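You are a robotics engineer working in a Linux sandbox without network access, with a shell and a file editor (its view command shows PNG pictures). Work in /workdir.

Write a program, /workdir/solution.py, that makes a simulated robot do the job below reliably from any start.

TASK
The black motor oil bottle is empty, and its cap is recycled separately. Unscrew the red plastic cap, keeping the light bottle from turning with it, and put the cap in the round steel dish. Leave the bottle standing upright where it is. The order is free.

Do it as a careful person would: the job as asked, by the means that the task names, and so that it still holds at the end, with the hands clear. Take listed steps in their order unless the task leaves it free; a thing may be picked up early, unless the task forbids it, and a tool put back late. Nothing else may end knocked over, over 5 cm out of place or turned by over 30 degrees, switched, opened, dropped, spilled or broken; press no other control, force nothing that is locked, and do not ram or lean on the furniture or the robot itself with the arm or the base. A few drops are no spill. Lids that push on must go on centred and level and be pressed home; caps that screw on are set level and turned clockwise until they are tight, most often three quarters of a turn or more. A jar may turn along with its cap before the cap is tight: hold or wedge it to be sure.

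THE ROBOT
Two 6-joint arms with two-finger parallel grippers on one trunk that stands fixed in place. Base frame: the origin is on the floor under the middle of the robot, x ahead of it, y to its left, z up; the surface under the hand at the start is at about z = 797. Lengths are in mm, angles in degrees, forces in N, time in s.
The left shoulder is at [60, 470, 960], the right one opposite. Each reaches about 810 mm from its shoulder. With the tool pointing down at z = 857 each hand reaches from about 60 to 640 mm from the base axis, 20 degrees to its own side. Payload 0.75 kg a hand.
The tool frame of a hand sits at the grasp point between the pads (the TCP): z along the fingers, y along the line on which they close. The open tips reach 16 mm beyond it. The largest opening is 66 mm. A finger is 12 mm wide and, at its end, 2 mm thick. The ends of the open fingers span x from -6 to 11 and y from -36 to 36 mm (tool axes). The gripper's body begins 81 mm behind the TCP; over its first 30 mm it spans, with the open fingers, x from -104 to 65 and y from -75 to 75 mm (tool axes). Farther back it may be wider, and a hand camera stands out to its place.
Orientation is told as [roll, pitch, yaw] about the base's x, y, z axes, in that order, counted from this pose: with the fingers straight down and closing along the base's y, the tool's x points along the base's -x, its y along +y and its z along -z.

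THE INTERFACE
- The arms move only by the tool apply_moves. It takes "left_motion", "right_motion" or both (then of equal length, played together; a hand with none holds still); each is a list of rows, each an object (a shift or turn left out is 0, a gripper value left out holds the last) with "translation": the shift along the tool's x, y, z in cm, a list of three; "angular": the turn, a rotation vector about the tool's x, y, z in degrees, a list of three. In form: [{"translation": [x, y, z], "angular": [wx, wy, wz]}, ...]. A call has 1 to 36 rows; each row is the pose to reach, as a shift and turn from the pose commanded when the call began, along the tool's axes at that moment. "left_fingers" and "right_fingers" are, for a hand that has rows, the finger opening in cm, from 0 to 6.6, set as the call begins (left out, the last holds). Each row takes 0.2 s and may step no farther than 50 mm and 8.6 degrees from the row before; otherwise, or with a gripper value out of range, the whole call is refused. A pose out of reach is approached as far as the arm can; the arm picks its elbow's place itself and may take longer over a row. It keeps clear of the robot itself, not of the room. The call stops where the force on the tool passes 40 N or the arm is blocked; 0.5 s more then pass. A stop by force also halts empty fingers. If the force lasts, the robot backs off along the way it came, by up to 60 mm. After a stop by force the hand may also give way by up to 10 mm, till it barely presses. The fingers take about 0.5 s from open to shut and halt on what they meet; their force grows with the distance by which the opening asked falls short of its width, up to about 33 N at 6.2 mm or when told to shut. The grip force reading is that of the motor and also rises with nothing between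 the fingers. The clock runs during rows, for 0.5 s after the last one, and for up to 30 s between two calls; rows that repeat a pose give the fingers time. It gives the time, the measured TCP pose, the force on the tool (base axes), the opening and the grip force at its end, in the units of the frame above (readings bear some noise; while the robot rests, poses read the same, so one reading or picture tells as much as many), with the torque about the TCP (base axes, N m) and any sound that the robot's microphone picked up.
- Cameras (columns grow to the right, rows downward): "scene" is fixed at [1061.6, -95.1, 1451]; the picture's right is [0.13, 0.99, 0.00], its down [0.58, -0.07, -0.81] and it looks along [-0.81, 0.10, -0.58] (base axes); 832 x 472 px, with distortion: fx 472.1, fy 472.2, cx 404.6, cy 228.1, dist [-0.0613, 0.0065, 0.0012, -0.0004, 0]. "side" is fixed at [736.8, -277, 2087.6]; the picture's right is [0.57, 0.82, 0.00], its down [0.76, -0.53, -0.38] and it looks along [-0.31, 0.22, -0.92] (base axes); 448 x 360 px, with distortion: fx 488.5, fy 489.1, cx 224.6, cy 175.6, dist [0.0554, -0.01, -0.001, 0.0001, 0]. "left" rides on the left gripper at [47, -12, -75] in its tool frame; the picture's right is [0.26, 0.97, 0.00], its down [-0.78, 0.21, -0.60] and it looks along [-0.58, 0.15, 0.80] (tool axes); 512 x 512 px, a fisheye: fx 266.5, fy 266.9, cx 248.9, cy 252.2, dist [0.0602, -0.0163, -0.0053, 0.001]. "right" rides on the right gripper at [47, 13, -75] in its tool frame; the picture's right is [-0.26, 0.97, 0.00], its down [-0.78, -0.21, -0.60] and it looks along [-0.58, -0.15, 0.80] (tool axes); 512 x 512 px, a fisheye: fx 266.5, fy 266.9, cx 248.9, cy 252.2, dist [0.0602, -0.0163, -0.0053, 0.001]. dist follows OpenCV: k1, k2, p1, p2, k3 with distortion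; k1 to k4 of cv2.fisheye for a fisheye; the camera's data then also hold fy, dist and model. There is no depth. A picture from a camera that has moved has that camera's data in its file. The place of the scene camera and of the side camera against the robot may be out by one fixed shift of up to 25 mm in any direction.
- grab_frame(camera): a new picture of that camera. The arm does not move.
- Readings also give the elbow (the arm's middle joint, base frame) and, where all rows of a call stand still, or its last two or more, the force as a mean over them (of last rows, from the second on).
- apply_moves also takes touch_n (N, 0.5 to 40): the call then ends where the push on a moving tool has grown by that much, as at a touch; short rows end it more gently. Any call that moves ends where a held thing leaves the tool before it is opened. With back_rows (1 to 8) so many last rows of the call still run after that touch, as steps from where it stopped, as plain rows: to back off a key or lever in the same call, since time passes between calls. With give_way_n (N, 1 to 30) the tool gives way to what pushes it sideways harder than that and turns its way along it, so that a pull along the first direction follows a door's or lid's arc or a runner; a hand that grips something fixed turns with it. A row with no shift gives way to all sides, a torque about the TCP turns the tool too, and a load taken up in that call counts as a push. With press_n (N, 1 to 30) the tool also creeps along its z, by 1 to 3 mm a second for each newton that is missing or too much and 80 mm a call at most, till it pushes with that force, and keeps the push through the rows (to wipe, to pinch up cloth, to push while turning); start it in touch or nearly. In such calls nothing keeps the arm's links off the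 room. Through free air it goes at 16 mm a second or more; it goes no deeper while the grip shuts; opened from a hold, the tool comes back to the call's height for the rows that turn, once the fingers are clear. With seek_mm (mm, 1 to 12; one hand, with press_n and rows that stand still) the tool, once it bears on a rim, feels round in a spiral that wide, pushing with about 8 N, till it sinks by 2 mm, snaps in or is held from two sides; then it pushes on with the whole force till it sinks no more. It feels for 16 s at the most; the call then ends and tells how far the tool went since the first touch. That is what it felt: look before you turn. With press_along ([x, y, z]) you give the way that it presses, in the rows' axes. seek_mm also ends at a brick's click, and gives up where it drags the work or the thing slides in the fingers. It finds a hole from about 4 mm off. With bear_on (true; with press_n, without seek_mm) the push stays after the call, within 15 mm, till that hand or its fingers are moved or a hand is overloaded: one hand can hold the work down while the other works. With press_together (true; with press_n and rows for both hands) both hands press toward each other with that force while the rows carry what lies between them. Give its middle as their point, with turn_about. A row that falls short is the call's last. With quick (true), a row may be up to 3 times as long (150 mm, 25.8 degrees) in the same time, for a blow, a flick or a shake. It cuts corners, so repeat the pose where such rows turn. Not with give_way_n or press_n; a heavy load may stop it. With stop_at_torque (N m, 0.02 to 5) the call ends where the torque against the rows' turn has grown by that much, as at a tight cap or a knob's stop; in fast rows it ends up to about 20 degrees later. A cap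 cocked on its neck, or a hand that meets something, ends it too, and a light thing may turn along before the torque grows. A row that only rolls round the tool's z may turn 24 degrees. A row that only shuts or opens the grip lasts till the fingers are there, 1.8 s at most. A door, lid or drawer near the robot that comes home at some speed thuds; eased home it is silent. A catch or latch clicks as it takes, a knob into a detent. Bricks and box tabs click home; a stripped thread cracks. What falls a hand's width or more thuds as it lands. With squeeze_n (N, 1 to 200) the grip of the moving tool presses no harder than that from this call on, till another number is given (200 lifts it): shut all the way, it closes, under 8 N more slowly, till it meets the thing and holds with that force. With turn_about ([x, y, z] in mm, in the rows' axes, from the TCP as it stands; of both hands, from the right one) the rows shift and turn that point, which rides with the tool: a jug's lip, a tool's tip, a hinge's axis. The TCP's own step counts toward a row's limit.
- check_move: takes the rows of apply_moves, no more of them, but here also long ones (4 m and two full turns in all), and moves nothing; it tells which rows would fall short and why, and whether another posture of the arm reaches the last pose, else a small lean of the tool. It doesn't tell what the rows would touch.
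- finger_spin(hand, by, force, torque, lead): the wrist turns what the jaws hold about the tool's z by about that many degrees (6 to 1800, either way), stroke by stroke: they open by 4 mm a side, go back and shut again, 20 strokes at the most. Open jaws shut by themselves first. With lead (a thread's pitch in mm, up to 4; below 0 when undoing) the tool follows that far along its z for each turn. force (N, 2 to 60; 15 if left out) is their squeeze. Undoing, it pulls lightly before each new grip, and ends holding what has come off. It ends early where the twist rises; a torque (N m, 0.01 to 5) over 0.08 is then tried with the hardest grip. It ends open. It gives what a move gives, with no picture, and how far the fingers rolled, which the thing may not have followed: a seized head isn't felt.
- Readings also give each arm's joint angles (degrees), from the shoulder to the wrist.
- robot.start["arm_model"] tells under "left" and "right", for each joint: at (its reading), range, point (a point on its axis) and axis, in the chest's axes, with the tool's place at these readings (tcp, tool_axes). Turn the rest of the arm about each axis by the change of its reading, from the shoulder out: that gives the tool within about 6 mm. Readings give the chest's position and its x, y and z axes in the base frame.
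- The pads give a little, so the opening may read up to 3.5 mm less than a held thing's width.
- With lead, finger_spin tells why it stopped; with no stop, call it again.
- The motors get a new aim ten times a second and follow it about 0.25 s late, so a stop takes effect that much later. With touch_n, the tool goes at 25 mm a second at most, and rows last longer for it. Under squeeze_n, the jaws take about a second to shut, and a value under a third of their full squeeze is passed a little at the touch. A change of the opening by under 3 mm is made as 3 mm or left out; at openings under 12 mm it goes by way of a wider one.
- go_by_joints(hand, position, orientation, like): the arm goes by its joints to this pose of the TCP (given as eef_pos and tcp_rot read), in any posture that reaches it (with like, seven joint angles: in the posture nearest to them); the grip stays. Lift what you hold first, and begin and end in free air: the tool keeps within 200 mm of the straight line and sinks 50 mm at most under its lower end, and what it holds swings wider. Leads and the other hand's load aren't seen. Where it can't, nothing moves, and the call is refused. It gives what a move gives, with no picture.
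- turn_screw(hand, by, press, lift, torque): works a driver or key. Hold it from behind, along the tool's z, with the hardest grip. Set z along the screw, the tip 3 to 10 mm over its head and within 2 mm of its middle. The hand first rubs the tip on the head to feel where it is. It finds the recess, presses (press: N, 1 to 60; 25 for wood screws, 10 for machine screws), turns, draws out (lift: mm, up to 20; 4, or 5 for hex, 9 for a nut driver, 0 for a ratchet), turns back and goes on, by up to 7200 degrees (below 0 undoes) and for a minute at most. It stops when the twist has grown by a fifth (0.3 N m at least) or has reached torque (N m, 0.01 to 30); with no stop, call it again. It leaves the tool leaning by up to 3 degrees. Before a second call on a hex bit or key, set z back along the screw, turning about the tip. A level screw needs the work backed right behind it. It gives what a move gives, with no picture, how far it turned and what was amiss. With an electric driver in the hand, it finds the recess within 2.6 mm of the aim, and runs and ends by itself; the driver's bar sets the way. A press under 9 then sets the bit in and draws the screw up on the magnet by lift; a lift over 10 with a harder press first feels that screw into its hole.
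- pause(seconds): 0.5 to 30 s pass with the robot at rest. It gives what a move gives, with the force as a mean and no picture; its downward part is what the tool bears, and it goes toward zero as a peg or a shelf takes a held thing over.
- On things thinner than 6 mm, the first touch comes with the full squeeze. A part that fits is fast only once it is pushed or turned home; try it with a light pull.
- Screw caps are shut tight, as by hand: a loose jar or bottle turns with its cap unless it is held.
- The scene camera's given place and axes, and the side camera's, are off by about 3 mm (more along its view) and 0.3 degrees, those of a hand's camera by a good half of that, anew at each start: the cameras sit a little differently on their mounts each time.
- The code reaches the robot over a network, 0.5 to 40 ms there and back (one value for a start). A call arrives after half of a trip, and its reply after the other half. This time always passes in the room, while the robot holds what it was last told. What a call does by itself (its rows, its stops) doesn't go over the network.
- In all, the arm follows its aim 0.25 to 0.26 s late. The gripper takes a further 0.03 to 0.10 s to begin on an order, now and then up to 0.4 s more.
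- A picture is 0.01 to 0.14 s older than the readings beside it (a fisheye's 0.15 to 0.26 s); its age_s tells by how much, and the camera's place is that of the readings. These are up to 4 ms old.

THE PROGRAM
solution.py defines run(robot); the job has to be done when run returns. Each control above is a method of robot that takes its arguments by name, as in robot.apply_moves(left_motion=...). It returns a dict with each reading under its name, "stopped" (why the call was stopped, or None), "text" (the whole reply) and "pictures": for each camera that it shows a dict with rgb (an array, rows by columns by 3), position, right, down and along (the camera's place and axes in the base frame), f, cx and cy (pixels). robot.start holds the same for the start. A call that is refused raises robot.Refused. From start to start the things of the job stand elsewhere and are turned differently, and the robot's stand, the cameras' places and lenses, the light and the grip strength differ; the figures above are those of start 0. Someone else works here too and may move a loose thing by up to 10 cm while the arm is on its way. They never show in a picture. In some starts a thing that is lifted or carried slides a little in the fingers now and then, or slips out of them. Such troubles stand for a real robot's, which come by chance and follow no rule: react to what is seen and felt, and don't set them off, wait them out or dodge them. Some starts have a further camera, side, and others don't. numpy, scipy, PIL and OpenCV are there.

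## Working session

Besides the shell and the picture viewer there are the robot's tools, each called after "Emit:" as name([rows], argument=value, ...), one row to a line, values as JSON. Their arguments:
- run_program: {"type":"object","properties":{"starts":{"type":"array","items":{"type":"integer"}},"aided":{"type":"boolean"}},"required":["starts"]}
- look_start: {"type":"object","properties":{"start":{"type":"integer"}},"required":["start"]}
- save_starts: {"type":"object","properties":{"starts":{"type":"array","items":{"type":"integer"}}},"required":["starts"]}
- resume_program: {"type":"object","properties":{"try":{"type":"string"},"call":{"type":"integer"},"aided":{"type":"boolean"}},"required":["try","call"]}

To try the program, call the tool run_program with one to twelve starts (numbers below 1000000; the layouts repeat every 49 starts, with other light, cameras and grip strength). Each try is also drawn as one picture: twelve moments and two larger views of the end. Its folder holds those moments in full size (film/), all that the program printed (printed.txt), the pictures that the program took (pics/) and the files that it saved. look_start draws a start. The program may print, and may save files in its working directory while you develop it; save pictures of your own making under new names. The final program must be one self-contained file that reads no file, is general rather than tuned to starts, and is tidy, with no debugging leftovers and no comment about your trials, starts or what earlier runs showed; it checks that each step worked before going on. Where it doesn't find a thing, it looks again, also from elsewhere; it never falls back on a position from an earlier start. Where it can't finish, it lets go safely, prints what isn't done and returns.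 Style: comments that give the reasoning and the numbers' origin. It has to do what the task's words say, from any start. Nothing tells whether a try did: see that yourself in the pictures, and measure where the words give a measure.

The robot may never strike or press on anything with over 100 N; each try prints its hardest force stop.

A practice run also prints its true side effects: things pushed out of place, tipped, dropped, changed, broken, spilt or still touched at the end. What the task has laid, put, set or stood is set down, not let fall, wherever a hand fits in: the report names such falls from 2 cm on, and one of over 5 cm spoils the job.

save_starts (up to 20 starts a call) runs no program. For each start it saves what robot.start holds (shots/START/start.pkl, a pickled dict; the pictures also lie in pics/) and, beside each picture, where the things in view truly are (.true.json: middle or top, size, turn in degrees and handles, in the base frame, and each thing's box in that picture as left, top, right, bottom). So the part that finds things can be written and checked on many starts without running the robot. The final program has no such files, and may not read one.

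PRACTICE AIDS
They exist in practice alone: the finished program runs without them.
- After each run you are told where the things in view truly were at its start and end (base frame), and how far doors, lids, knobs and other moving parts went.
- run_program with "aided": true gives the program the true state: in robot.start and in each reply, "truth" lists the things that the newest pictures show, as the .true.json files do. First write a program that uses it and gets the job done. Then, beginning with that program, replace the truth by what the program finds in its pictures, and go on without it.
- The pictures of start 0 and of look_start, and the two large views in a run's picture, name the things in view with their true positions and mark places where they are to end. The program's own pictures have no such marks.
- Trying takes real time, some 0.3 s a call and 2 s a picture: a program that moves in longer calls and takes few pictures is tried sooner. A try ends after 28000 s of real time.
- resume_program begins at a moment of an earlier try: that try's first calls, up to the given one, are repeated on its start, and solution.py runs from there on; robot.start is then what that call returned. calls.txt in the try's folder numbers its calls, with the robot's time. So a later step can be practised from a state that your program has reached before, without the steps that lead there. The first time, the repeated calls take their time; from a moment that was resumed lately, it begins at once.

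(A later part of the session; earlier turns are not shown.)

View /workdir/dev/m0.png

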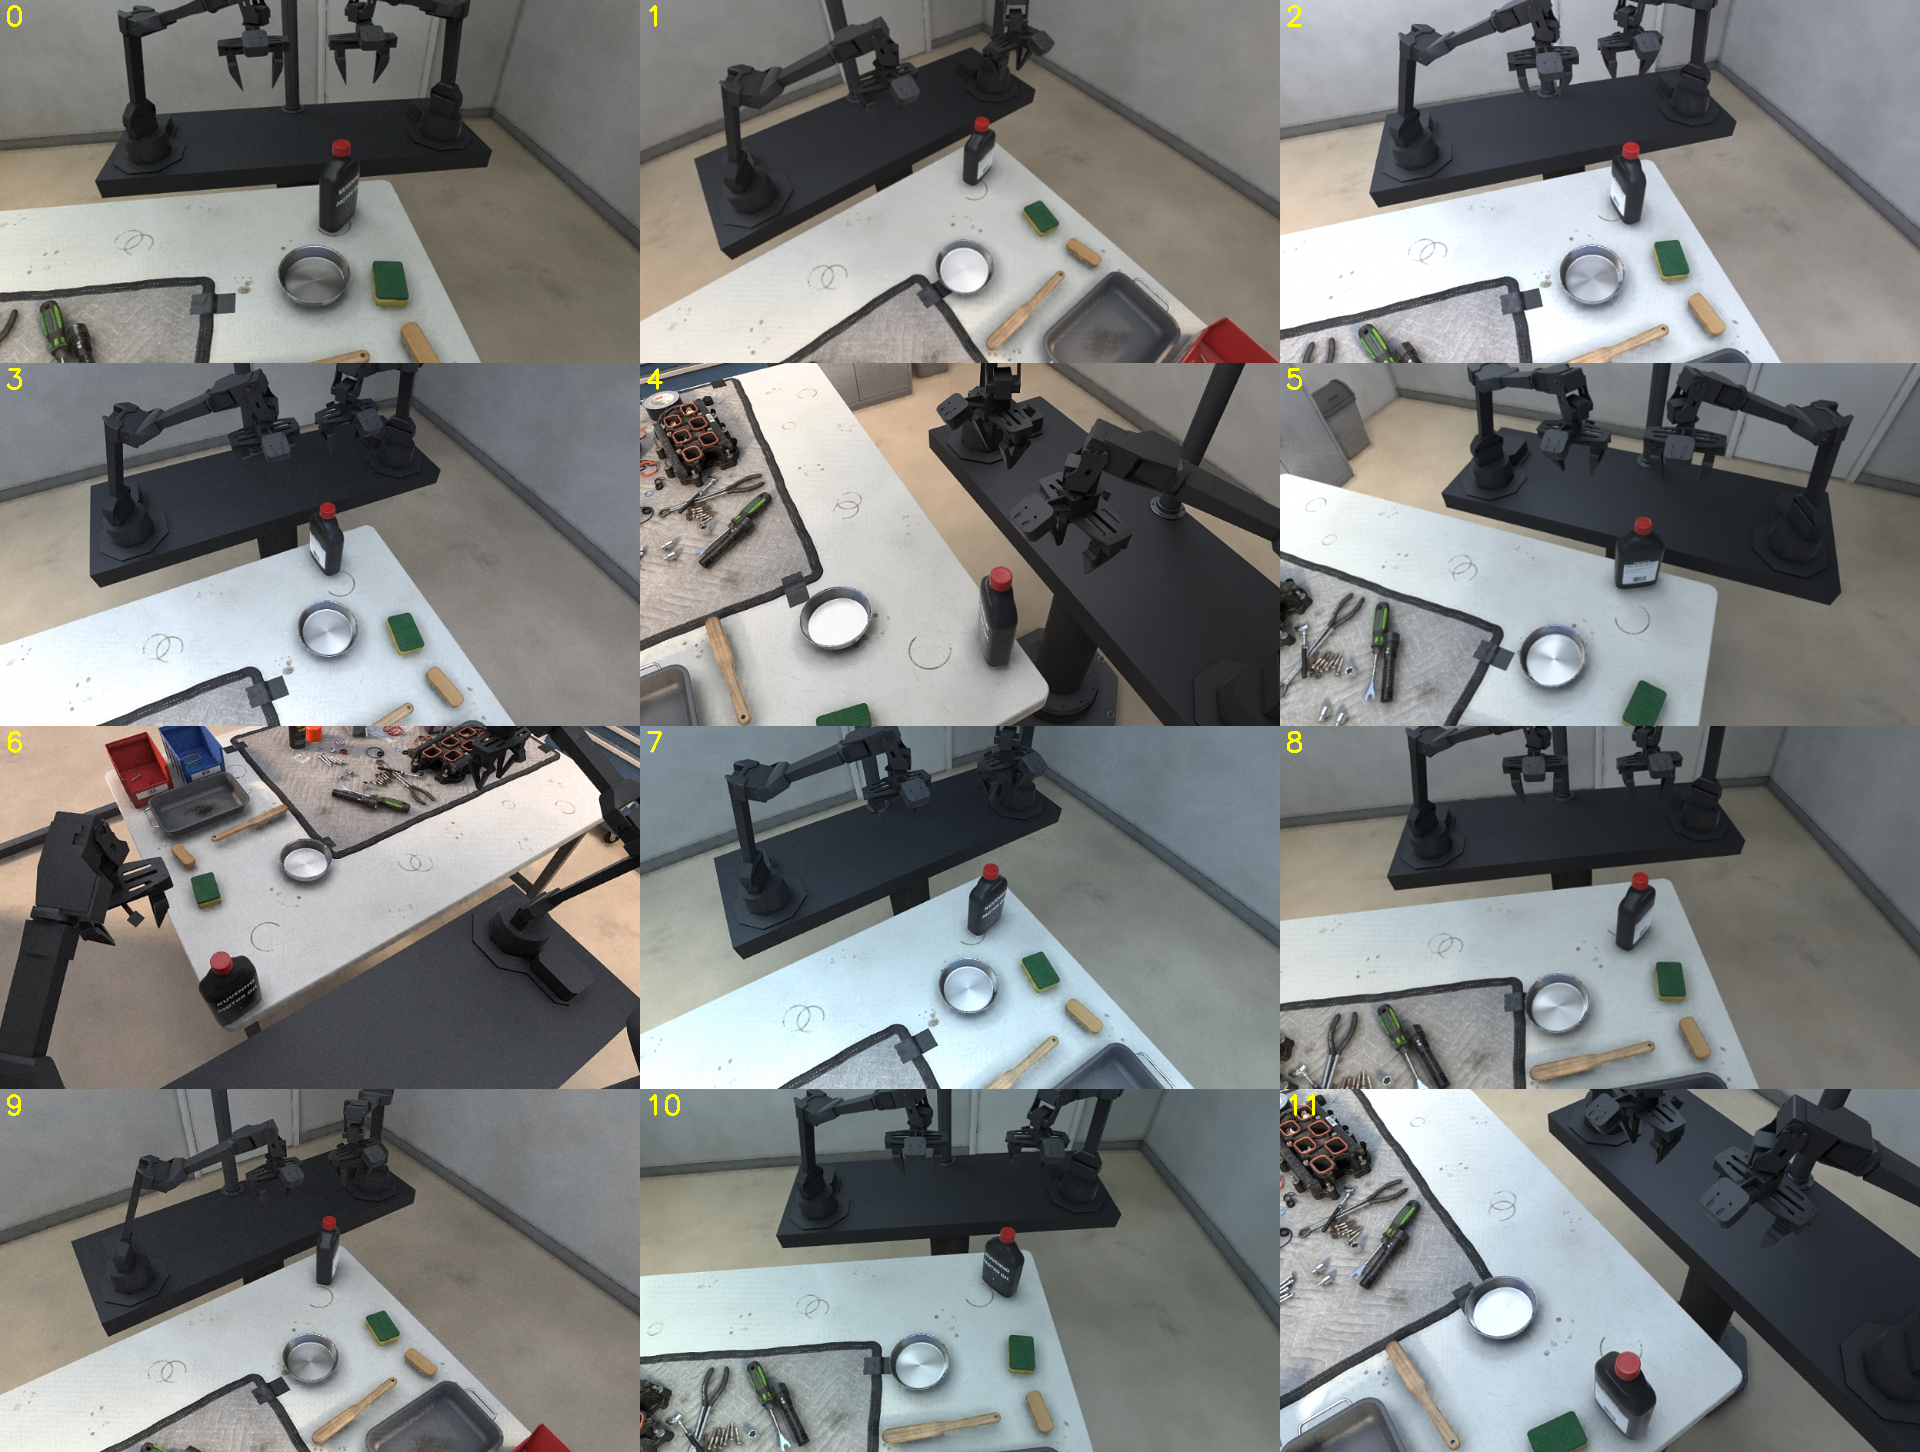

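View /workdir/dev/m1.png

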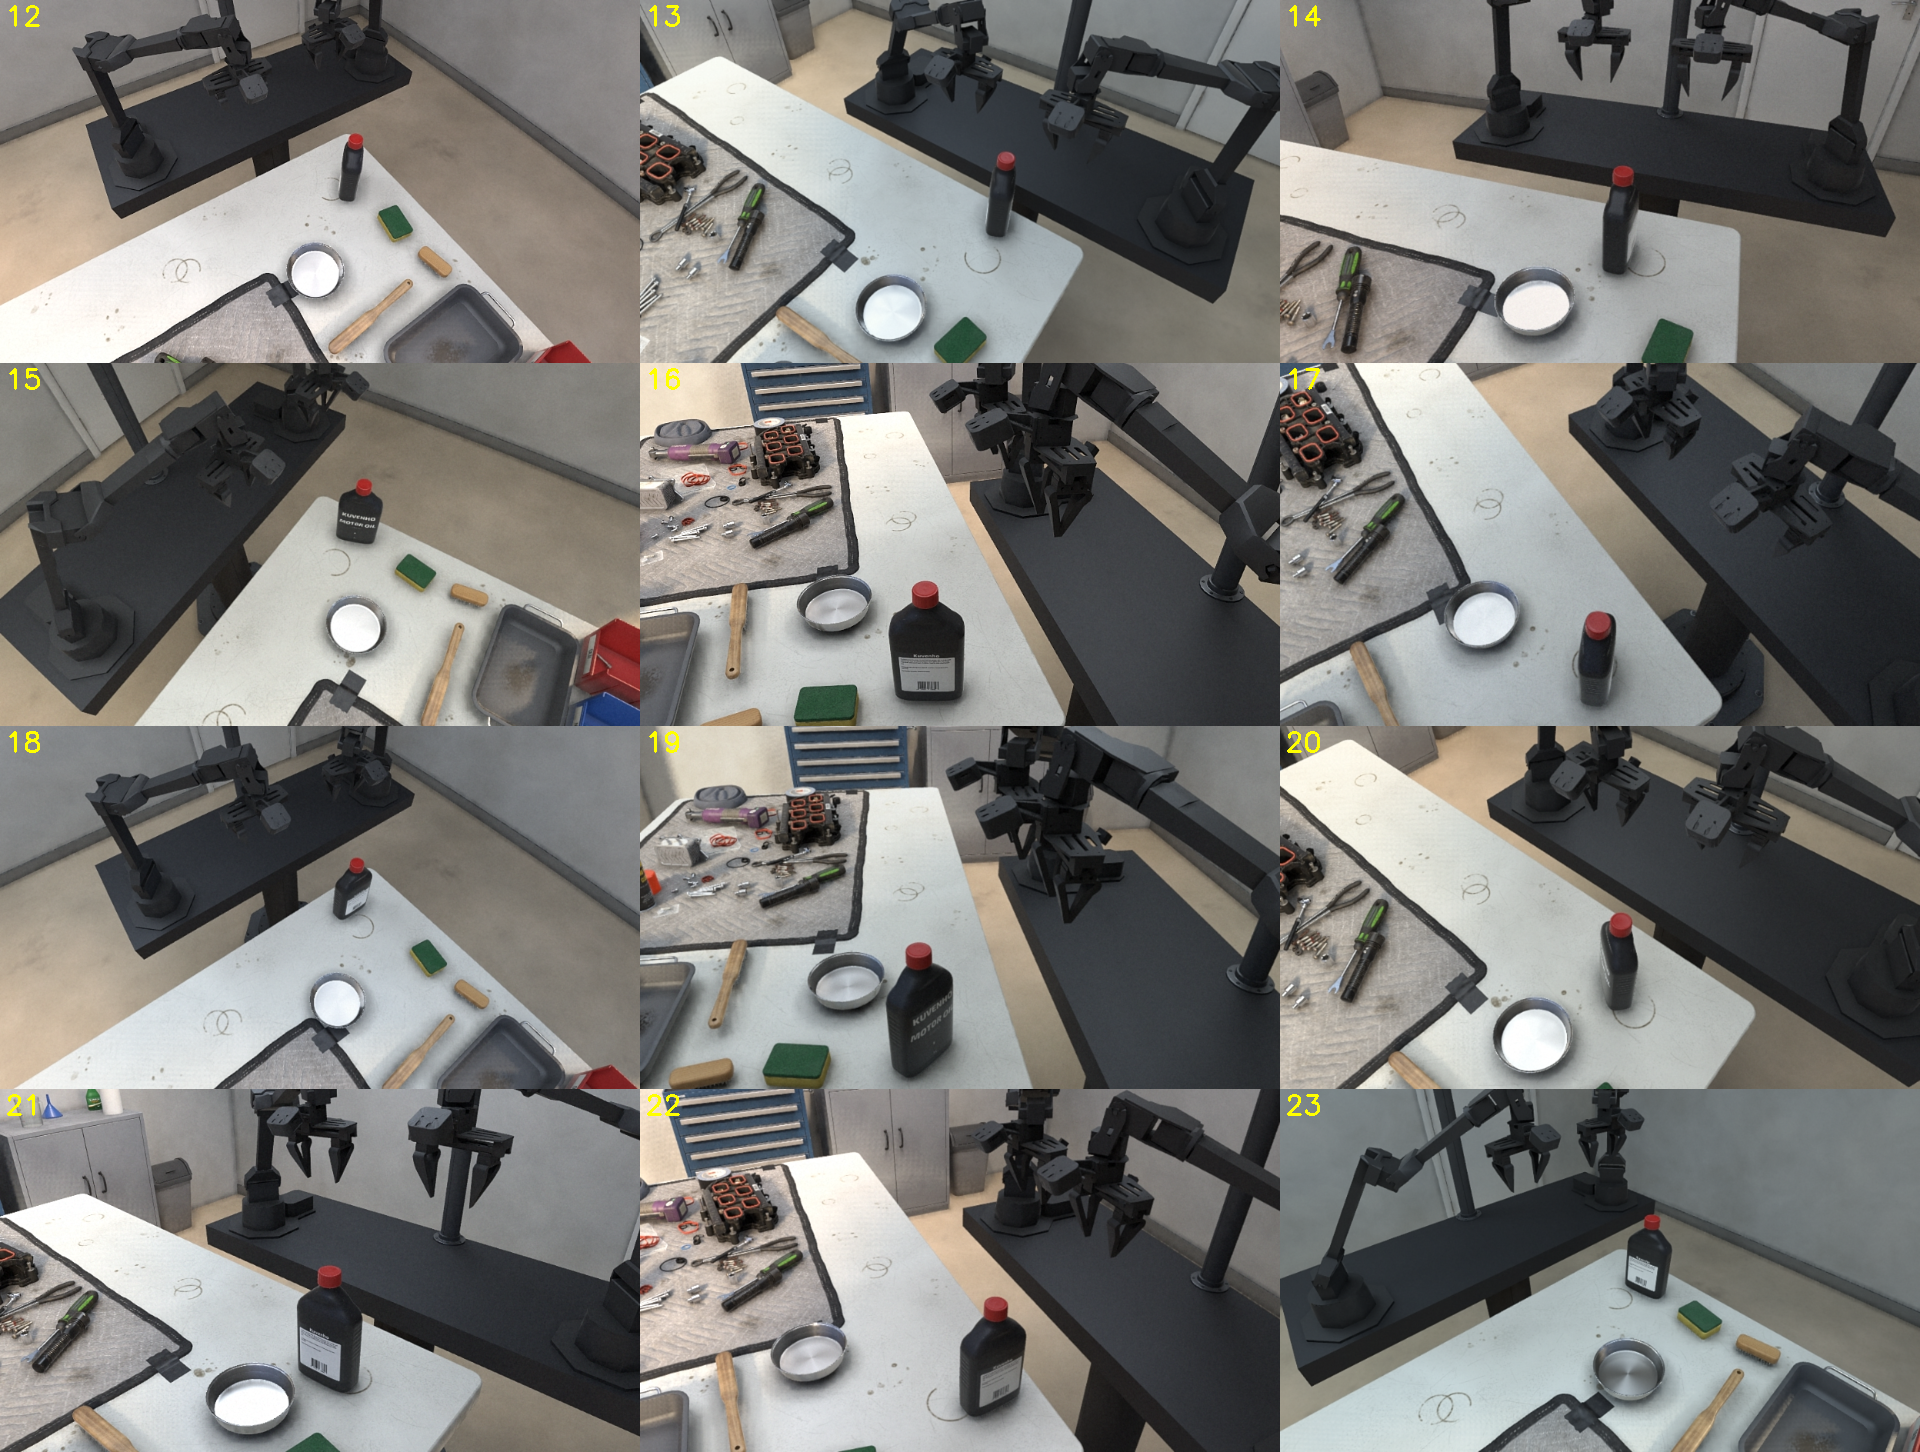

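```bash
cd /workdir; cat > dev/common.py <<'E'
import pickle,json,glob,os,numpy as np,cv2
def load(i):
    d=pickle.load(open(f'/workdir/shots/{i}/start.pkl','rb'))
    T={};B={}
    for f in glob.glob(f'/workdir/shots/{i}/pics/*.true.json'):
        c=os.path.basename(f).split('_')[1].split('.')[0]
        for t in json.load(open(f))['things']:
            T[t['name']]=t
            B[c,t['name']]=t.get('box')
    return d,T,B
E
cat > dev/crop.py <<'E'
import sys; sys.path.insert(0,'dev')
from common import *
o=[]
for i in (16,21,22,19,17,11):
    d,T,B=load(i); b=B['scene','motor oil bottle']; im=d['pictures']['scene']['rgb'][...,::-1]
    cx,cy=(b[0]+b[2])//2,(b[1]+b[3])//2
    c=cv2.getRectSubPix(np.ascontiguousarray(im),(130,200),(cx,cy-8))
    c=(255*(c/255.)**0.55).astype(np.uint8)
    o.append(cv2.resize(c,None,fx=2.4,fy=2.4,interpolation=cv2.INTER_CUBIC))
cv2.imwrite('dev/v.png',np.hstack(o))
for i in range(36):
    d,T,B=load(i); b=np.array(T['lid']['centre'][:2]); s=np.array(T['steel parts dish']['centre'][:2]); y=T['motor oil bottle']['yaw']
    L=np.array([60,470]);R=np.array([60,-470])
    def phi(S): v=b-S; return (y-np.degrees(np.arctan2(v[1],v[0]))+90)%180-90
    print(i,'bottle DL %3.0f phi %4.0f | DR %3.0f phi %4.0f | dish DL %3.0f DR %3.0f'%(np.linalg.norm(b-L),phi(L),np.linalg.norm(b-R),phi(R),np.linalg.norm(s-L),np.linalg.norm(s-R)), list(d['pictures']))
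E
python3 dev/crop.py
```

```text
0 bottle DL 519 phi    7 | DR 625 phi   77 | dish DL 716 DR 684 ['scene', 'right', 'left', 'side']
1 bottle DL 438 phi  -26 | DR 687 phi   43 | dish DL 782 DR 658 ['scene', 'right', 'left', 'side']
2 bottle DL 521 phi   52 | DR 659 phi  -53 | dish DL 759 DR 673 ['scene', 'right', 'left', 'side']
3 bottle DL 524 phi   61 | DR 596 phi  -53 | dish DL 730 DR 667 ['scene', 'right', 'left', 'side']
4 bottle DL 489 phi  -60 | DR 649 phi    9 | dish DL 814 DR 696 ['scene', 'right', 'left', 'side']
5 bottle DL 452 phi   -2 | DR 591 phi   50 | dish DL 723 DR 664 ['scene', 'right', 'left', 'side']
6 bottle DL 346 phi  -29 | DR 697 phi   26 | dish DL 797 DR 585 ['scene', 'right', 'left', 'side']
7 bottle DL 563 phi  -28 | DR 649 phi   51 | dish DL 788 DR 651 ['scene', 'right', 'left', 'side']
8 bottle DL 557 phi   -9 | DR 737 phi   79 | dish DL 845 DR 724 ['scene', 'right', 'left', 'side']
9 bottle DL 476 phi    6 | DR 611 phi   67 | dish DL 819 DR 617 ['scene', 'right', 'left', 'side']
10 bottle DL 504 phi   82 | DR 687 phi  -22 | dish DL 853 DR 691 ['scene', 'right', 'left', 'side']
11 bottle DL 542 phi  -58 | DR 822 phi   38 | dish DL 799 DR 654 ['scene', 'right', 'left', 'side']
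12 bottle DL 589 phi    3 | DR 665 phi   86 | dish DL 893 DR 656 ['scene', 'right', 'left', 'side']
13 bottle DL 458 phi   86 | DR 583 phi  -43 | dish DL 732 DR 757 ['scene', 'right', 'left', 'side']
14 bottle DL 619 phi   51 | DR 605 phi  -50 | dish DL 830 DR 674 ['scene', 'right', 'left', 'side']
15 bottle DL 501 phi   58 | DR 747 phi  -38 | dish DL 776 DR 652 ['scene', 'right', 'left', 'side']
16 bottle DL 550 phi   33 | DR 659 phi  -69 | dish DL 823 DR 608 ['scene', 'right', 'left', 'side']
17 bottle DL 601 phi  -89 | DR 706 phi   -0 | dish DL 850 DR 666 ['scene', 'right', 'left', 'side']
18 bottle DL 582 phi  -39 | DR 611 phi   37 | dish DL 904 DR 638 ['scene', 'right', 'left', 'side']
19 bottle DL 563 phi   88 | DR 664 phi  -12 | dish DL 786 DR 639 ['scene', 'right', 'left', 'side']
20 bottle DL 540 phi  -76 | DR 604 phi   -6 | dish DL 704 DR 702 ['scene', 'right', 'left', 'side']
21 bottle DL 542 phi  -38 | DR 649 phi   38 | dish DL 681 DR 712 ['scene', 'right', 'left', 'side']
22 bottle DL 543 phi   55 | DR 656 phi  -48 | dish DL 910 DR 729 ['scene', 'right', 'left', 'side']
23 bottle DL 503 phi   43 | DR 779 phi  -49 | dish DL 797 DR 711 ['scene', 'right', 'left', 'side']
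24 bottle DL 660 phi   30 | DR 616 phi  -65 | dish DL 889 DR 660 ['scene', 'right', 'left', 'side']
25 bottle DL 466 phi   55 | DR 622 phi  -64 | dish DL 734 DR 692 ['scene', 'right', 'left', 'side']
26 bottle DL 591 phi   84 | DR 502 phi  -34 | dish DL 924 DR 664 ['scene', 'right', 'left', 'side']
27 bottle DL 605 phi   12 | DR 660 phi  -84 | dish DL 850 DR 650 ['scene', 'right', 'left', 'side']
28 bottle DL 584 phi  -47 | DR 582 phi   25 | dish DL 860 DR 682 ['scene', 'right', 'left', 'side']
29 bottle DL 620 phi   80 | DR 592 phi  -22 | dish DL 886 DR 707 ['scene', 'right', 'left', 'side']
30 bottle DL 556 phi  -80 | DR 674 phi    1 | dish DL 857 DR 716 ['scene', 'right', 'left', 'side']
31 bottle DL 449 phi  -17 | DR 658 phi   48 | dish DL 816 DR 658 ['scene', 'right', 'left', 'side']
32 bottle DL 581 phi   -4 | DR 660 phi   78 | dish DL 907 DR 727 ['scene', 'right', 'left', 'side']
33 bottle DL 560 phi  -68 | DR 557 phi   -2 | dish DL 725 DR 626 ['scene', 'right', 'left', 'side']
34 bottle DL 543 phi   59 | DR 593 phi  -52 | dish DL 736 DR 662 ['scene', 'right', 'left', 'side']
35 bottle DL 588 phi   50 | DR 677 phi  -45 | dish DL 847 DR 654 ['scene', 'right', 'left', 'side']
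```

View /workdir/dev/v.png

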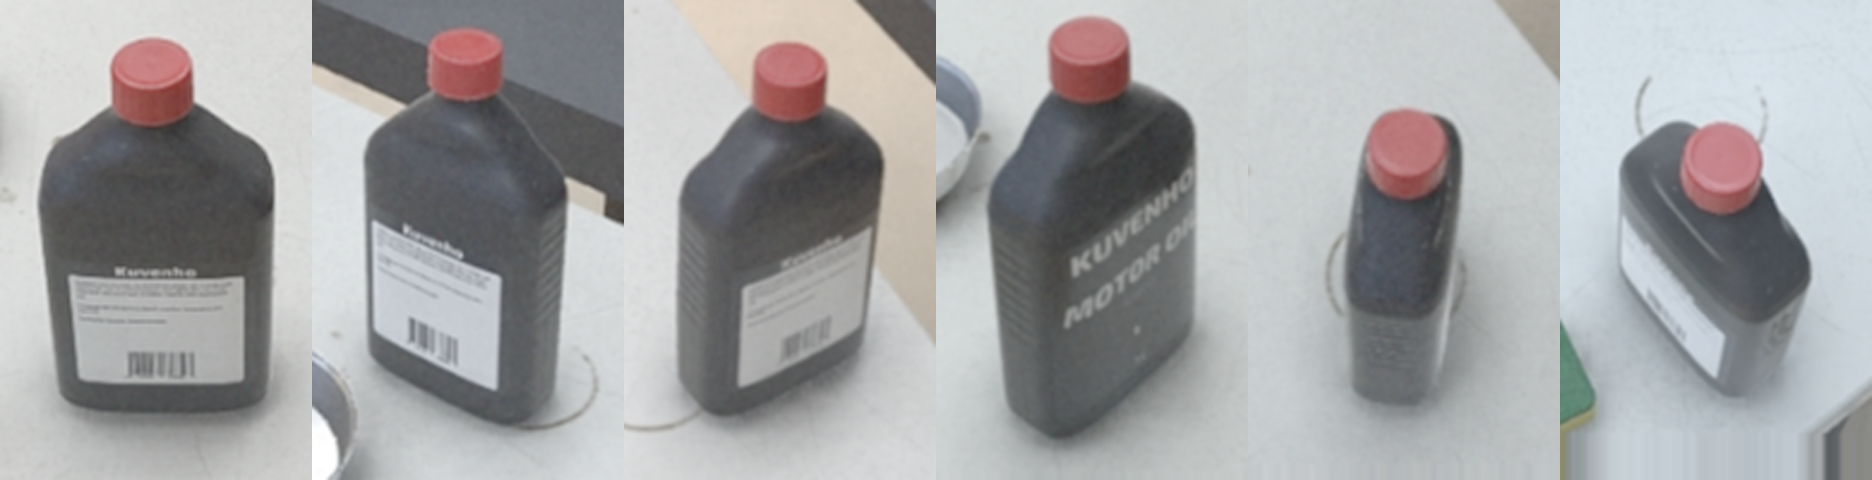

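```bash
cd /workdir; cat > dev/lib0.py <<'E'
import numpy as np, cv2, pickle
from scipy.spatial.transform import Rotation as Rot
np.set_printoptions(precision=1, suppress=True, linewidth=200)
DOWN = np.diag([-1., 1., -1.])
def rot_of(rpy): return Rot.from_euler('xyz', rpy, degrees=True).as_matrix() @ DOWN
def rpy_of(R): return Rot.from_matrix(R @ DOWN).as_euler('xyz', degrees=True)
def rv(v): return Rot.from_rotvec(np.asarray(v, float), degrees=True).as_matrix()
def vr(R): return Rot.from_matrix(R).as_rotvec(degrees=True)
def aim(az, tilt):
    return rv([0, 0, az]) @ rv([0, -tilt, 0]) @ DOWN
def heading(az): return np.array([np.cos(np.radians(az)), np.sin(np.radians(az)), 0.])
SH = {'left': np.array([60., 470, 960]), 'right': np.array([60., -470, 960])}
def ik(side, p, R, flip=False):
    s = -1 if side == 'left' else 1
    w = p - 199.7 * R[:, 2] - SH[side]
    az = np.degrees(np.arctan2(w[1], w[0])); d = np.linalg.norm(w)
    a, b = 305.9, 300.
    if d > a + b: return None
    up = np.degrees(np.arccos(w[2] / d) - np.arccos((a*a + d*d - b*b) / (2*a*d)))
    fore = up + 180 - np.degrees(np.arccos((a*a + b*b - d*d) / (2*a*b)))
    F = rv([0, 0, az]) @ rv([0, fore, 0])
    e = Rot.from_matrix(F.T @ R).as_euler('ZYZ', degrees=True)
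    if flip: e = np.array([e[0] - 180*np.sign(e[0]), -e[1], e[2] - 180*np.sign(e[2])])
    return np.array([s*az, up - 11.31, 0, fore - up + 11.31, s*e[0], e[1], s*e[2]])
class Rig:
    def __init__(s, robot):
        s.robot = robot; s.r = robot.start; s.log = []; s.n = 0
    def pose(s, h): return np.array(s.r[h + '_eef_pos']), rot_of(s.r[h + '_tcp_rot'])
    def take(s, r, tag=''):
        if 'left_eef_pos' in r: s.r = r
        return r
    def show(s, h, tag=''):
        r = s.r
        print('%-14s t%.1f' % (tag, r['time']), h, 'p', r[h+'_eef_pos'], 'rpy', r[h+'_tcp_rot'], 'F', r[h+'_wrist_force'], 'T', r[h+'_wrist_torque'], 'w', r[h+'_gripper_width'], 'g', r[h+'_grasp_force'], 'q', r[h+'_joint angles'], r['stopped'])
    def shift(s, h, dp, dw=(0, 0, 0), step=25., astep=6., hold=1, **kw):
        p, R = s.pose(h)
        t = R.T @ np.asarray(dp, float); w = R.T @ np.asarray(dw, float)
        n = int(max(1, np.ceil(np.linalg.norm(t) / step), np.ceil(np.linalg.norm(w) / astep)))
        rows = [{'translation': list(t * k / n / 10), 'angular': list(w * k / n)} for k in range(1, n + 1)]
        rows += [rows[-1]] * hold
        if 'fingers' in kw: kw[h + '_fingers'] = kw.pop('fingers') / 10
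        return s.take(s.robot.apply_moves(**{h + '_motion': rows}, **kw))
    def go(s, h, p, R, **kw):
        p0, R0 = s.pose(h)
        return s.shift(h, p - p0, vr(R @ R0.T), **kw)
    def err(s, h, p, R):
        p0, R0 = s.pose(h); return p0 - p, vr(R0 @ R.T)
    def snap(s, cams, tag):
        for c in cams:
            r = s.robot.grab_frame(camera=c)
            s.log.append((tag, c, {k: v for k, v in r.items()}, {k: v for k, v in s.r.items() if k != 'pictures'}))
    def save(s): pickle.dump(s.log, open('log.pkl', 'wb'))
E
cat > dev/e1.py <<'E'
def run(robot):
    g = Rig(robot)
    T = {t['name']: t for t in robot.start['truth']}
    c = np.array(T['lid']['centre']); yaw = T['motor oil bottle']['yaw']
    for h in ('left', 'right'): print(h, ik(h, *g.pose(h)), g.r[h + '_joint angles'])
    v = c - SH['left']; a0 = np.degrees(np.arctan2(v[1], v[0]))
    az = a0 + (yaw - a0 + 90) % 180 - 90
    R = aim(az, 70); grip = np.array([c[0], c[1], 905.]) - 30 * heading(az)
    p = grip - 110 * R[:, 2]
    print('ik', ik('left', p, R), ik('left', p, R, True))
    r = g.shift('left', [0, 150, 0]); print(r['text'], list(r), list(r['pictures']))
    r = g.go('left', p + [0, 0, 120], R); g.show('left', 'high'); print(g.err('left', p + [0, 0, 120], R))
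    g.snap(['left'], 'high')
    for k in range(3):
        g.go('left', p, R); g.show('left', 'pre'); print(g.err('left', p, R))
        g.snap(['left'], 'pre')
    print(g.log[-1][2]['text'], list(g.log[-1][2]))
    p2 = grip - 65 * R[:, 2]
    g.go('left', p2, R); g.show('left', 'near'); print(g.err('left', p2, R)); g.snap(['left', 'scene', 'side'], 'near')
    v = c - SH['right']; a1 = np.degrees(np.arctan2(v[1], v[0]))
    for da in (0, -40, 40):
        R1 = aim(a1 + da, 45); p1 = c - 70 * R1[:, 2]
        print('ik', ik('right', p1, R1))
        for k in range(2):
            g.go('right', p1, R1); g.show('right', 'cap%d' % da); print(g.err('right', p1, R1))
        g.snap(['right', 'left', 'scene'], 'cap')
    print(robot.check_move(right_motion=[{'translation': [0, 0, 30]}])['text'])
    g.save()
E
cat dev/lib0.py dev/e1.py > solution.py; python3 -c "
import sys; sys.path.insert(0,'dev')
from common import *; from lib0 import *
d,T,B=load(0)
for h in ('left','right'): print(ik(h,np.array(d[h+'_eef_pos']),rot_of(d[h+'_tcp_rot'])), d[h+'_joint angles'])"
```

```text
[ 59.6   9.2   0.   65.4   0.  106.1  59.6] [59.6, 9.2, 0.0, 65.5, 0.1, 106.0, 59.5]
[ 59.9  13.8   0.   59.    0.  107.8  59.8] [59.9, 13.9, 0.0, 58.8, 0.0, 108.0, 59.8]
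```

Emit:
run_program(starts=[0], aided=true)

```text
start 0: the program ran to its end; ended at 23 s after 29 calls; force stops 0; side effects: none; picture: runs/003_start0/film.png
truly, at the start (base frame, mm): motor oil bottle middle [384.0, 64.0, 908.0], turned 136.0 degrees; lid middle [384.0, 64.0, 1012.0], turned 136.0 degrees; steel parts dish middle [578.0, -24.0, 818.0], turned -167.0 degrees
truly, at the end (base frame, mm): motor oil bottle middle [384.0, 64.0, 908.0], turned 136.0 degrees; lid middle [384.0, 64.0, 1012.0], turned 136.0 degrees; steel parts dish middle [578.0, -24.0, 818.0], turned -167.0 degrees; sponge middle [610.0, 130.0, 813.0]
ay([-0.2,  0. ,  0. ]))
pre            t8.5 left p [288.3, 156.7, 939.4] rpy [-0.3, -69.7, -43.7] F [2.3, -5.8, 0.3] T [-0.12, -0.17, 0.05] w 66.0 g 0.0 q [63.0, -2.7, 0.0, 150.4, -151.6, 39.9, 164.4] None
(array([ 0.2,  0.1, -3.2]), array([0.1, 0.3, 0. ]))
pre            t9.4 left p [287.5, 157.8, 936.2] rpy [0.9, -68.7, -44.8] F [5.4, -10.1, -9.2] T [-0.05, -0.05, -0.05] w 66.0 g 0.0 q [63.0, -2.7, 0.0, 150.4, -151.0, 39.0, 163.5] None
(array([-0.6,  1.2, -6.4]), array([1.1, 0.7, 0. ]))
taken ['stopped', 'text', 'taken', 'truth', 'pictures']
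near           t10.6 left p [317.0, 129.5, 932.5] rpy [0.1, -70.5, -44.3] F [-7.2, 8.3, 5.9] T [0.23, 0.29, 0.05] w 66.0 g 0.1 q [59.8, 4.7, 0.0, 143.5, -157.0, 40.3, 167.3] None
(array([-1.5,  2.2,  5.3]), array([-0.3, -0.4, -0.2]))
ik [58.8 15.   0.  81.  -0.  39.   0. ]
cap0           t13.9 right p [357.0, 21.4, 1069.7] rpy [0.2, -45.7, 58.5] F [-0.1, 1.3, 7.3] T [-0.4, 0.12, -0.04] w 66.0 g 0.2 q [58.8, 14.5, 0.0, 80.5, -0.1, 39.3, 0.2] None
(array([-1.3, -0.3,  8.2]), array([ 0.7, -0.2, -0.1]))
cap0           t14.8 right p [358.0, 22.1, 1061.7] rpy [0.2, -45.1, 58.5] F [0.2, 1.4, 7.0] T [-0.36, 0.17, -0.02] w 66.0 g 0.0 q [58.8, 15.1, 0.0, 81.0, 0.0, 38.9, 0.2] None
(array([-0.3,  0.4,  0.2]), array([ 0.2,  0.1, -0.1]))
ik [ 73.1  28.1   0.   60.8 -38.8  66.6  62.3]
cap-40         t17.0 right p [337.8, 46.9, 1056.0] rpy [-0.4, -44.7, 19.4] F [-5.6, -20.8, -6.3] T [0.24, 0.03, 0.26] w 66.0 g 0.0 q [72.9, 27.9, 0.0, 61.9, -38.6, 65.8, 62.1] None
(array([ 0.7, -1.2, -5.5]), array([-0.4,  0.2,  0.4]))
cap-40         t18.0 right p [338.0, 47.4, 1061.7] rpy [-0.2, -44.8, 18.6] F [-5.2, -22.2, -6.5] T [0.25, -0.04, 0.21] w 66.0 g 0.1 q [73.0, 28.3, 0.0, 60.2, -38.6, 67.1, 62.1] None
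(array([ 0.9, -0.7,  0.2]), array([-0.2,  0.1, -0.3]))
ik [ 44.4  28.1   0.   60.8  38.8  66.6 -62.3]
cap40          t21.5 right p [390.5, 14.7, 1061.7] rpy [-0.5, -44.9, 99.1] F [-16.3, -14.5, -6.8] T [0.13, -0.28, -0.23] w 66.0 g 0.0 q [44.5, 27.7, 0.0, 61.3, 38.5, 66.2, -62.5] None
(array([-1. , -0.4,  0.2]), array([-0. , -0.4, -0. ]))
cap40          t22.4 right p [391.7, 14.4, 1060.8] rpy [-0.2, -45.0, 98.8] F [-15.4, -14.9, -7.4] T [0.13, -0.31, -0.23] w 66.0 g 0.0 q [44.3, 28.0, 0.0, 61.0, 38.7, 66.4, -62.5] None
(array([ 0.2, -0.7, -0.7]), array([ 0. , -0.1, -0.1]))
right hand would fall short: row 1 (row 1: joint 2 at its end (1 is at the shoulder); short by 83.0 mm and 0.0 degrees; no clear posture reaches the last pose from here)
```

```bash
cd /workdir; ls runs/003_start0 runs/003_start0/pics; head -40 runs/003_start0/printed.txt | cut -c1-260; head -12 runs/003_start0/calls.txt | cut -c1-200
```

```text
runs/003_start0:
calls.txt
film
film.png
log.pkl
pics
printed.txt
solution.py

runs/003_start0/pics:
000_left.json
000_left.png
000_right.json
000_right.png
000_scene.json
000_scene.png
000_side.json
000_side.png
004_left.json
004_left.png
006_left.json
006_left.png
008_left.json
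008_left.png
010_left.json
010_left.png
013_left.json
013_left.png
014_scene.json
014_scene.png
015_side.json
015_side.png
018_right.json
018_right.png
019_left.json
019_left.png
020_scene.json
020_scene.png
023_right.json
023_right.png
024_left.json
024_left.png
025_scene.json
025_scene.png
028_right.json
028_right.png
029_left.json
029_left.png
030_scene.json
030_scene.png
left [ 59.6   9.2   0.   65.4   0.  106.1  59.6] [59.6, 9.2, 0.0, 65.5, 0.1, 106.0, 59.5]
right [ 59.9  13.8   0.   59.    0.  107.8  59.8] [59.9, 13.9, 0.0, 58.8, 0.0, 108.0, 59.8]
ik [  63.    -3.3    0.   150.5 -151.3   39.7  163.9] [ 63.   -3.3   0.  150.5  28.7 -39.7 -16.1]
time: 2.0
left_eef_pos: [258.3, 278.9, 1124.2]
left_tcp_rot: [0.6, 1.0, 0.0]
left_wrist_force: [7.6, -9.8, 8.1]
left_wrist_torque: [0.19, 0.07, 0.09]
left_gripper_width: 66.0
left_grasp_force: 0.0
left_joint angles: [43.8, -14.0, 0.0, 92.8, 0.3, 102.4, 43.8]
left_elbow: [49.0, 479.9, 1265.0]
right_eef_pos: [267.6, -111.7, 1126.3]
right_tcp_rot: [-0.5, 0.3, 0.1]
right_wrist_force: [0.9, 1.1, 0.3]
right_wrist_torque: [0.12, -0.03, 0.04]
right_gripper_width: 66.0
right_grasp_force: 0.1
right_joint angles: [59.9, 13.9, 0.0, 58.8, 0.0, 108.0, 59.8]
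right_elbow: [124.9, -358.1, 1237.0]
left joints allow a turn about the tool's z of: [210.0, -130.0]
chest position: [0.0, 0.1, 959.9]
chest axes: [[1.0, 0.0, 0.0], [0.0, 1.0, 0.0], [0.0, 0.0, 1.0]] ['stopped', 'text', 'time', 'left_eef_pos', 'left_tcp_rot', 'left_wrist_force', 'left_wrist_torque', 'left_gripper_width', 'left_grasp_force', 'left_joint angles', 'left_elbow', 'right_eef_pos', '
high           t5.5 left p [287.5, 158.7, 1073.2] rpy [0.8, -71.5, -44.6] F [-1.7, -2.7, 4.7] T [-0.05, -0.08, 0.39] w 66.0 g 0.1 q [63.2, -25.1, 0.0, 138.7, -102.1, 18.8, 108.8] None
(array([-0.6,  2.1, 10.6]), array([-0.9, -1.3,  0.2]))
pre            t7.5 left p [289.5, 155.1, 941.6] rpy [-0.5, -70.1, -43.5] F [1.1, 1.0, 6.0] T [-0.01, 0.0, -0.08] w 66.0 g 0.1 q [62.8, -2.7, 0.0, 150.1, -151.9, 40.0, 164.5] None
(array([ 1.4, -1.5, -1. ]), array([-0.2,  0. ,  0. ]))
pre            t8.5 left p [288.3, 156.7, 939.4] rpy [-0.3, -69.7, -43.7] F [2.3, -5.8, 0.3] T [-0.12, -0.17, 0.05] w 66.0 g 0.0 q [63.0, -2.7, 0.0, 150.4, -151.6, 39.9, 164.4] None
(array([ 0.2,  0.1, -3.2]), array([0.1, 0.3, 0. ]))
pre            t9.4 left p [287.5, 157.8, 936.2] rpy [0.9, -68.7, -44.8] F [5.4, -10.1, -9.2] T [-0.05, -0.05, -0.05] w 66.0 g 0.0 q [63.0, -2.7, 0.0, 150.4, -151.0, 39.0, 163.5] None
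(array([-0.6,  1.2, -6.4]), array([1.1, 0.7, 0. ]))
taken ['stopped', 'text', 'taken', 'truth', 'pictures']
near           t10.6 left p [317.0, 129.5, 932.5] rpy [0.1, -70.5, -44.3] F [-7.2, 8.3, 5.9] T [0.23, 0.29, 0.05] w 66.0 g 0.1 q [59.8, 4.7, 0.0, 143.5, -157.0, 40.3, 167.3] None
(array([-1.5,  2.2,  5.3]), array([-0.3, -0.4, -0.2]))
ik [58.8 15.   0.  81.  -0.  39.   0. ]
cap0           t13.9 right p [357.0, 21.4, 1069.7] rpy [0.2, -45.7, 58.5] F [-0.1, 1.3, 7.3] T [-0.4, 0.12, -0.04] w 66.0 g 0.2 q [58.8, 14.5, 0.0, 80.5, -0.1, 39.3, 0.2] None
(array([-1.3, -0.3,  8.2]), array([ 0.7, -0.2, -0.1]))
cap0           t14.8 right p [358.0, 22.1, 1061.7] rpy [0.2, -45.1, 58.5] F [0.2, 1.4, 7.0] T [-0.36, 0.17, -0.02] w 66.0 g 0.0 q [58.8, 15.1, 0.0, 81.0, 0.0, 38.9, 0.2] None
(array([-0.3,  0.4,  0.2]), array([ 0.2,  0.1, -0.1]))
ik [ 73.1  28.1   0.   60.8 -38.8  66.6  62.3]
1 2.0 s apply_moves
2 5.5 s apply_moves
3 5.5 s grab_frame
4 7.5 s apply_moves
5 7.5 s grab_frame
6 8.5 s apply_moves
7 8.5 s grab_frame
8 9.4 s apply_moves
9 9.4 s grab_frame
10 10.6 s apply_moves
11 10.6 s grab_frame
12 10.6 s grab_frame
```

View /workdir/runs/003_start0/film.png

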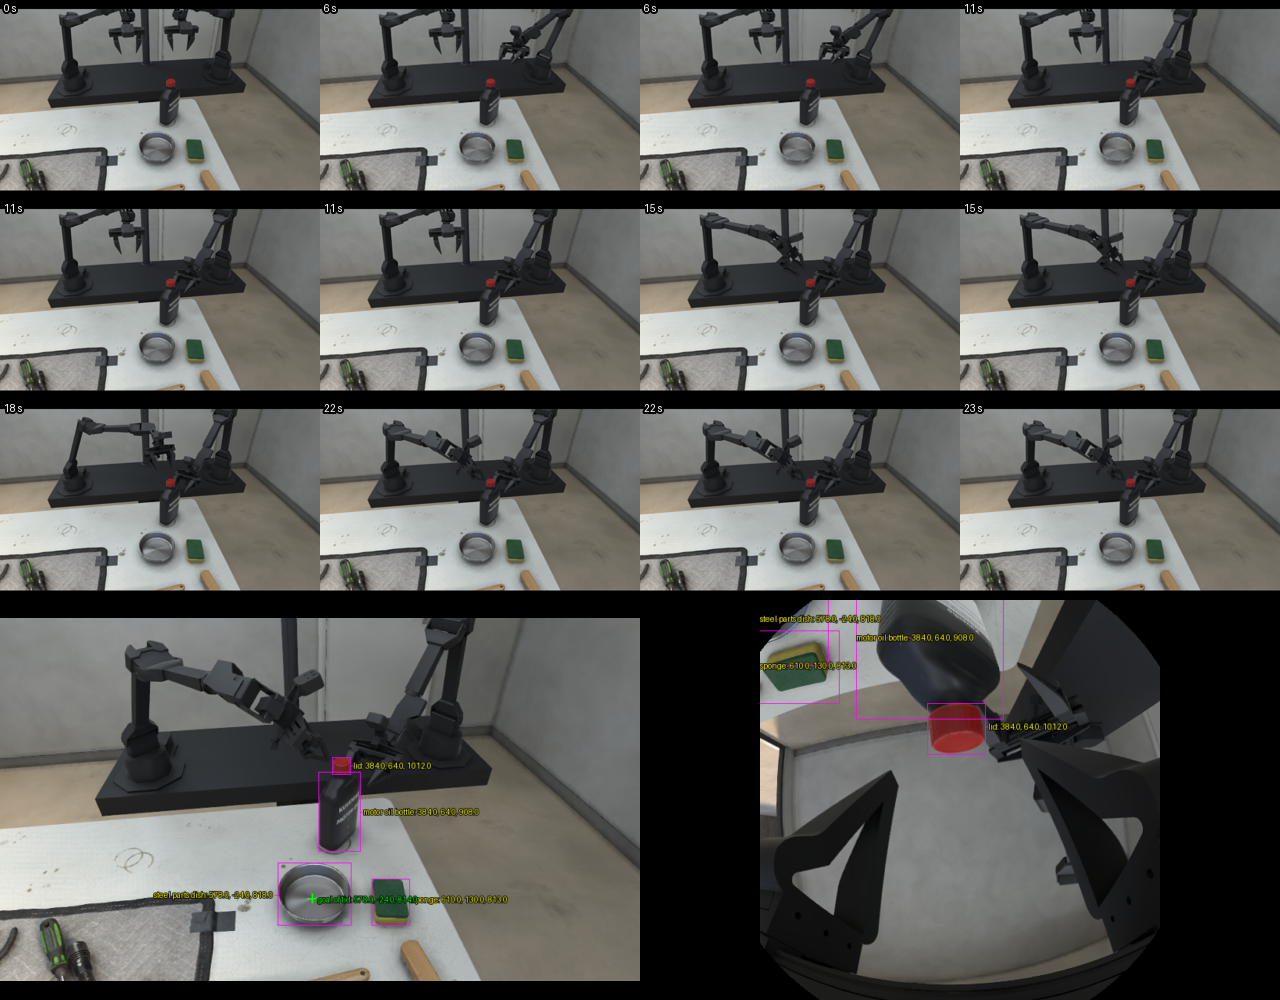

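```bash
cd /workdir; cat > dev/cam0.py <<'E'
import numpy as np, cv2
def proj(p, P):
    R=np.array([p['right'],p['down'],p['along']]); X=(np.asarray(P,float)-p['position'])@R.T
    k=p['dist']
    if p['model']=='fisheye':
        r=np.hypot(X[...,0],X[...,1]); t=np.arctan2(r,X[...,2]); d=t*(1+k[0]*t**2+k[1]*t**4+k[2]*t**6+k[3]*t**8)/np.maximum(r,1e-9)
        x,y=X[...,0]*d,X[...,1]*d
    else:
        a,b=X[...,0]/X[...,2],X[...,1]/X[...,2]; r2=a*a+b*b; s=1+k[0]*r2+k[1]*r2**2+k[4]*r2**3
        x=a*s+2*k[2]*a*b+k[3]*(r2+2*a*a); y=b*s+k[2]*(r2+2*b*b)+2*k[3]*a*b
    return np.stack([p['f']*x+p['cx'],p['fy']*y+p['cy']],-1)
def ring(c,a,b,n,yaw,z,N=72):
    t=np.linspace(0,2*np.pi,N,endpoint=False)
    x=a*np.sign(np.cos(t))*abs(np.cos(t))**(2/n); y=b*np.sign(np.sin(t))*abs(np.sin(t))**(2/n)
    cs,sn=np.cos(np.radians(yaw)),np.sin(np.radians(yaw))
    return np.stack([c[0]+cs*x-sn*y,c[1]+sn*x+cs*y,0*x+z],-1)
E
cat > dev/ov.py <<'E'
import sys; sys.path.insert(0,'dev')
from common import *; from cam0 import *
L=pickle.load(open(sys.argv[1]+'/log.pkl','rb'))
o=[]
for k in map(int,sys.argv[2:]):
    tag,c,r,st=L[k]; p=r['pictures'][c]; im=(255*(p['rgb'][...,::-1]/255.)**0.7).astype(np.uint8).copy()
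    C=[384,64]
    for P in [ring(C,20,20,2,0,1001),ring(C,20,20,2,0,1023),ring(C,58.5,29,5,136,800),ring(C,58.5,29,5,136,950),ring([578,-24],73,73,2,0,839)]:
        cv2.polylines(im,[(proj(p,P)*16).astype(np.int32)],True,(0,255,0),1,cv2.LINE_AA,4)
    cv2.putText(im,f'{k} {tag} {c}',(5,20),0,.6,(0,255,255),1)
    o.append(im)
cv2.imwrite('dev/v.png',np.vstack([np.hstack(o[i:i+3]) for i in range(0,len(o),3)]))
E
python3 dev/ov.py runs/003_start0 0 1 4 7 10 13
```

```text
(no output)
```

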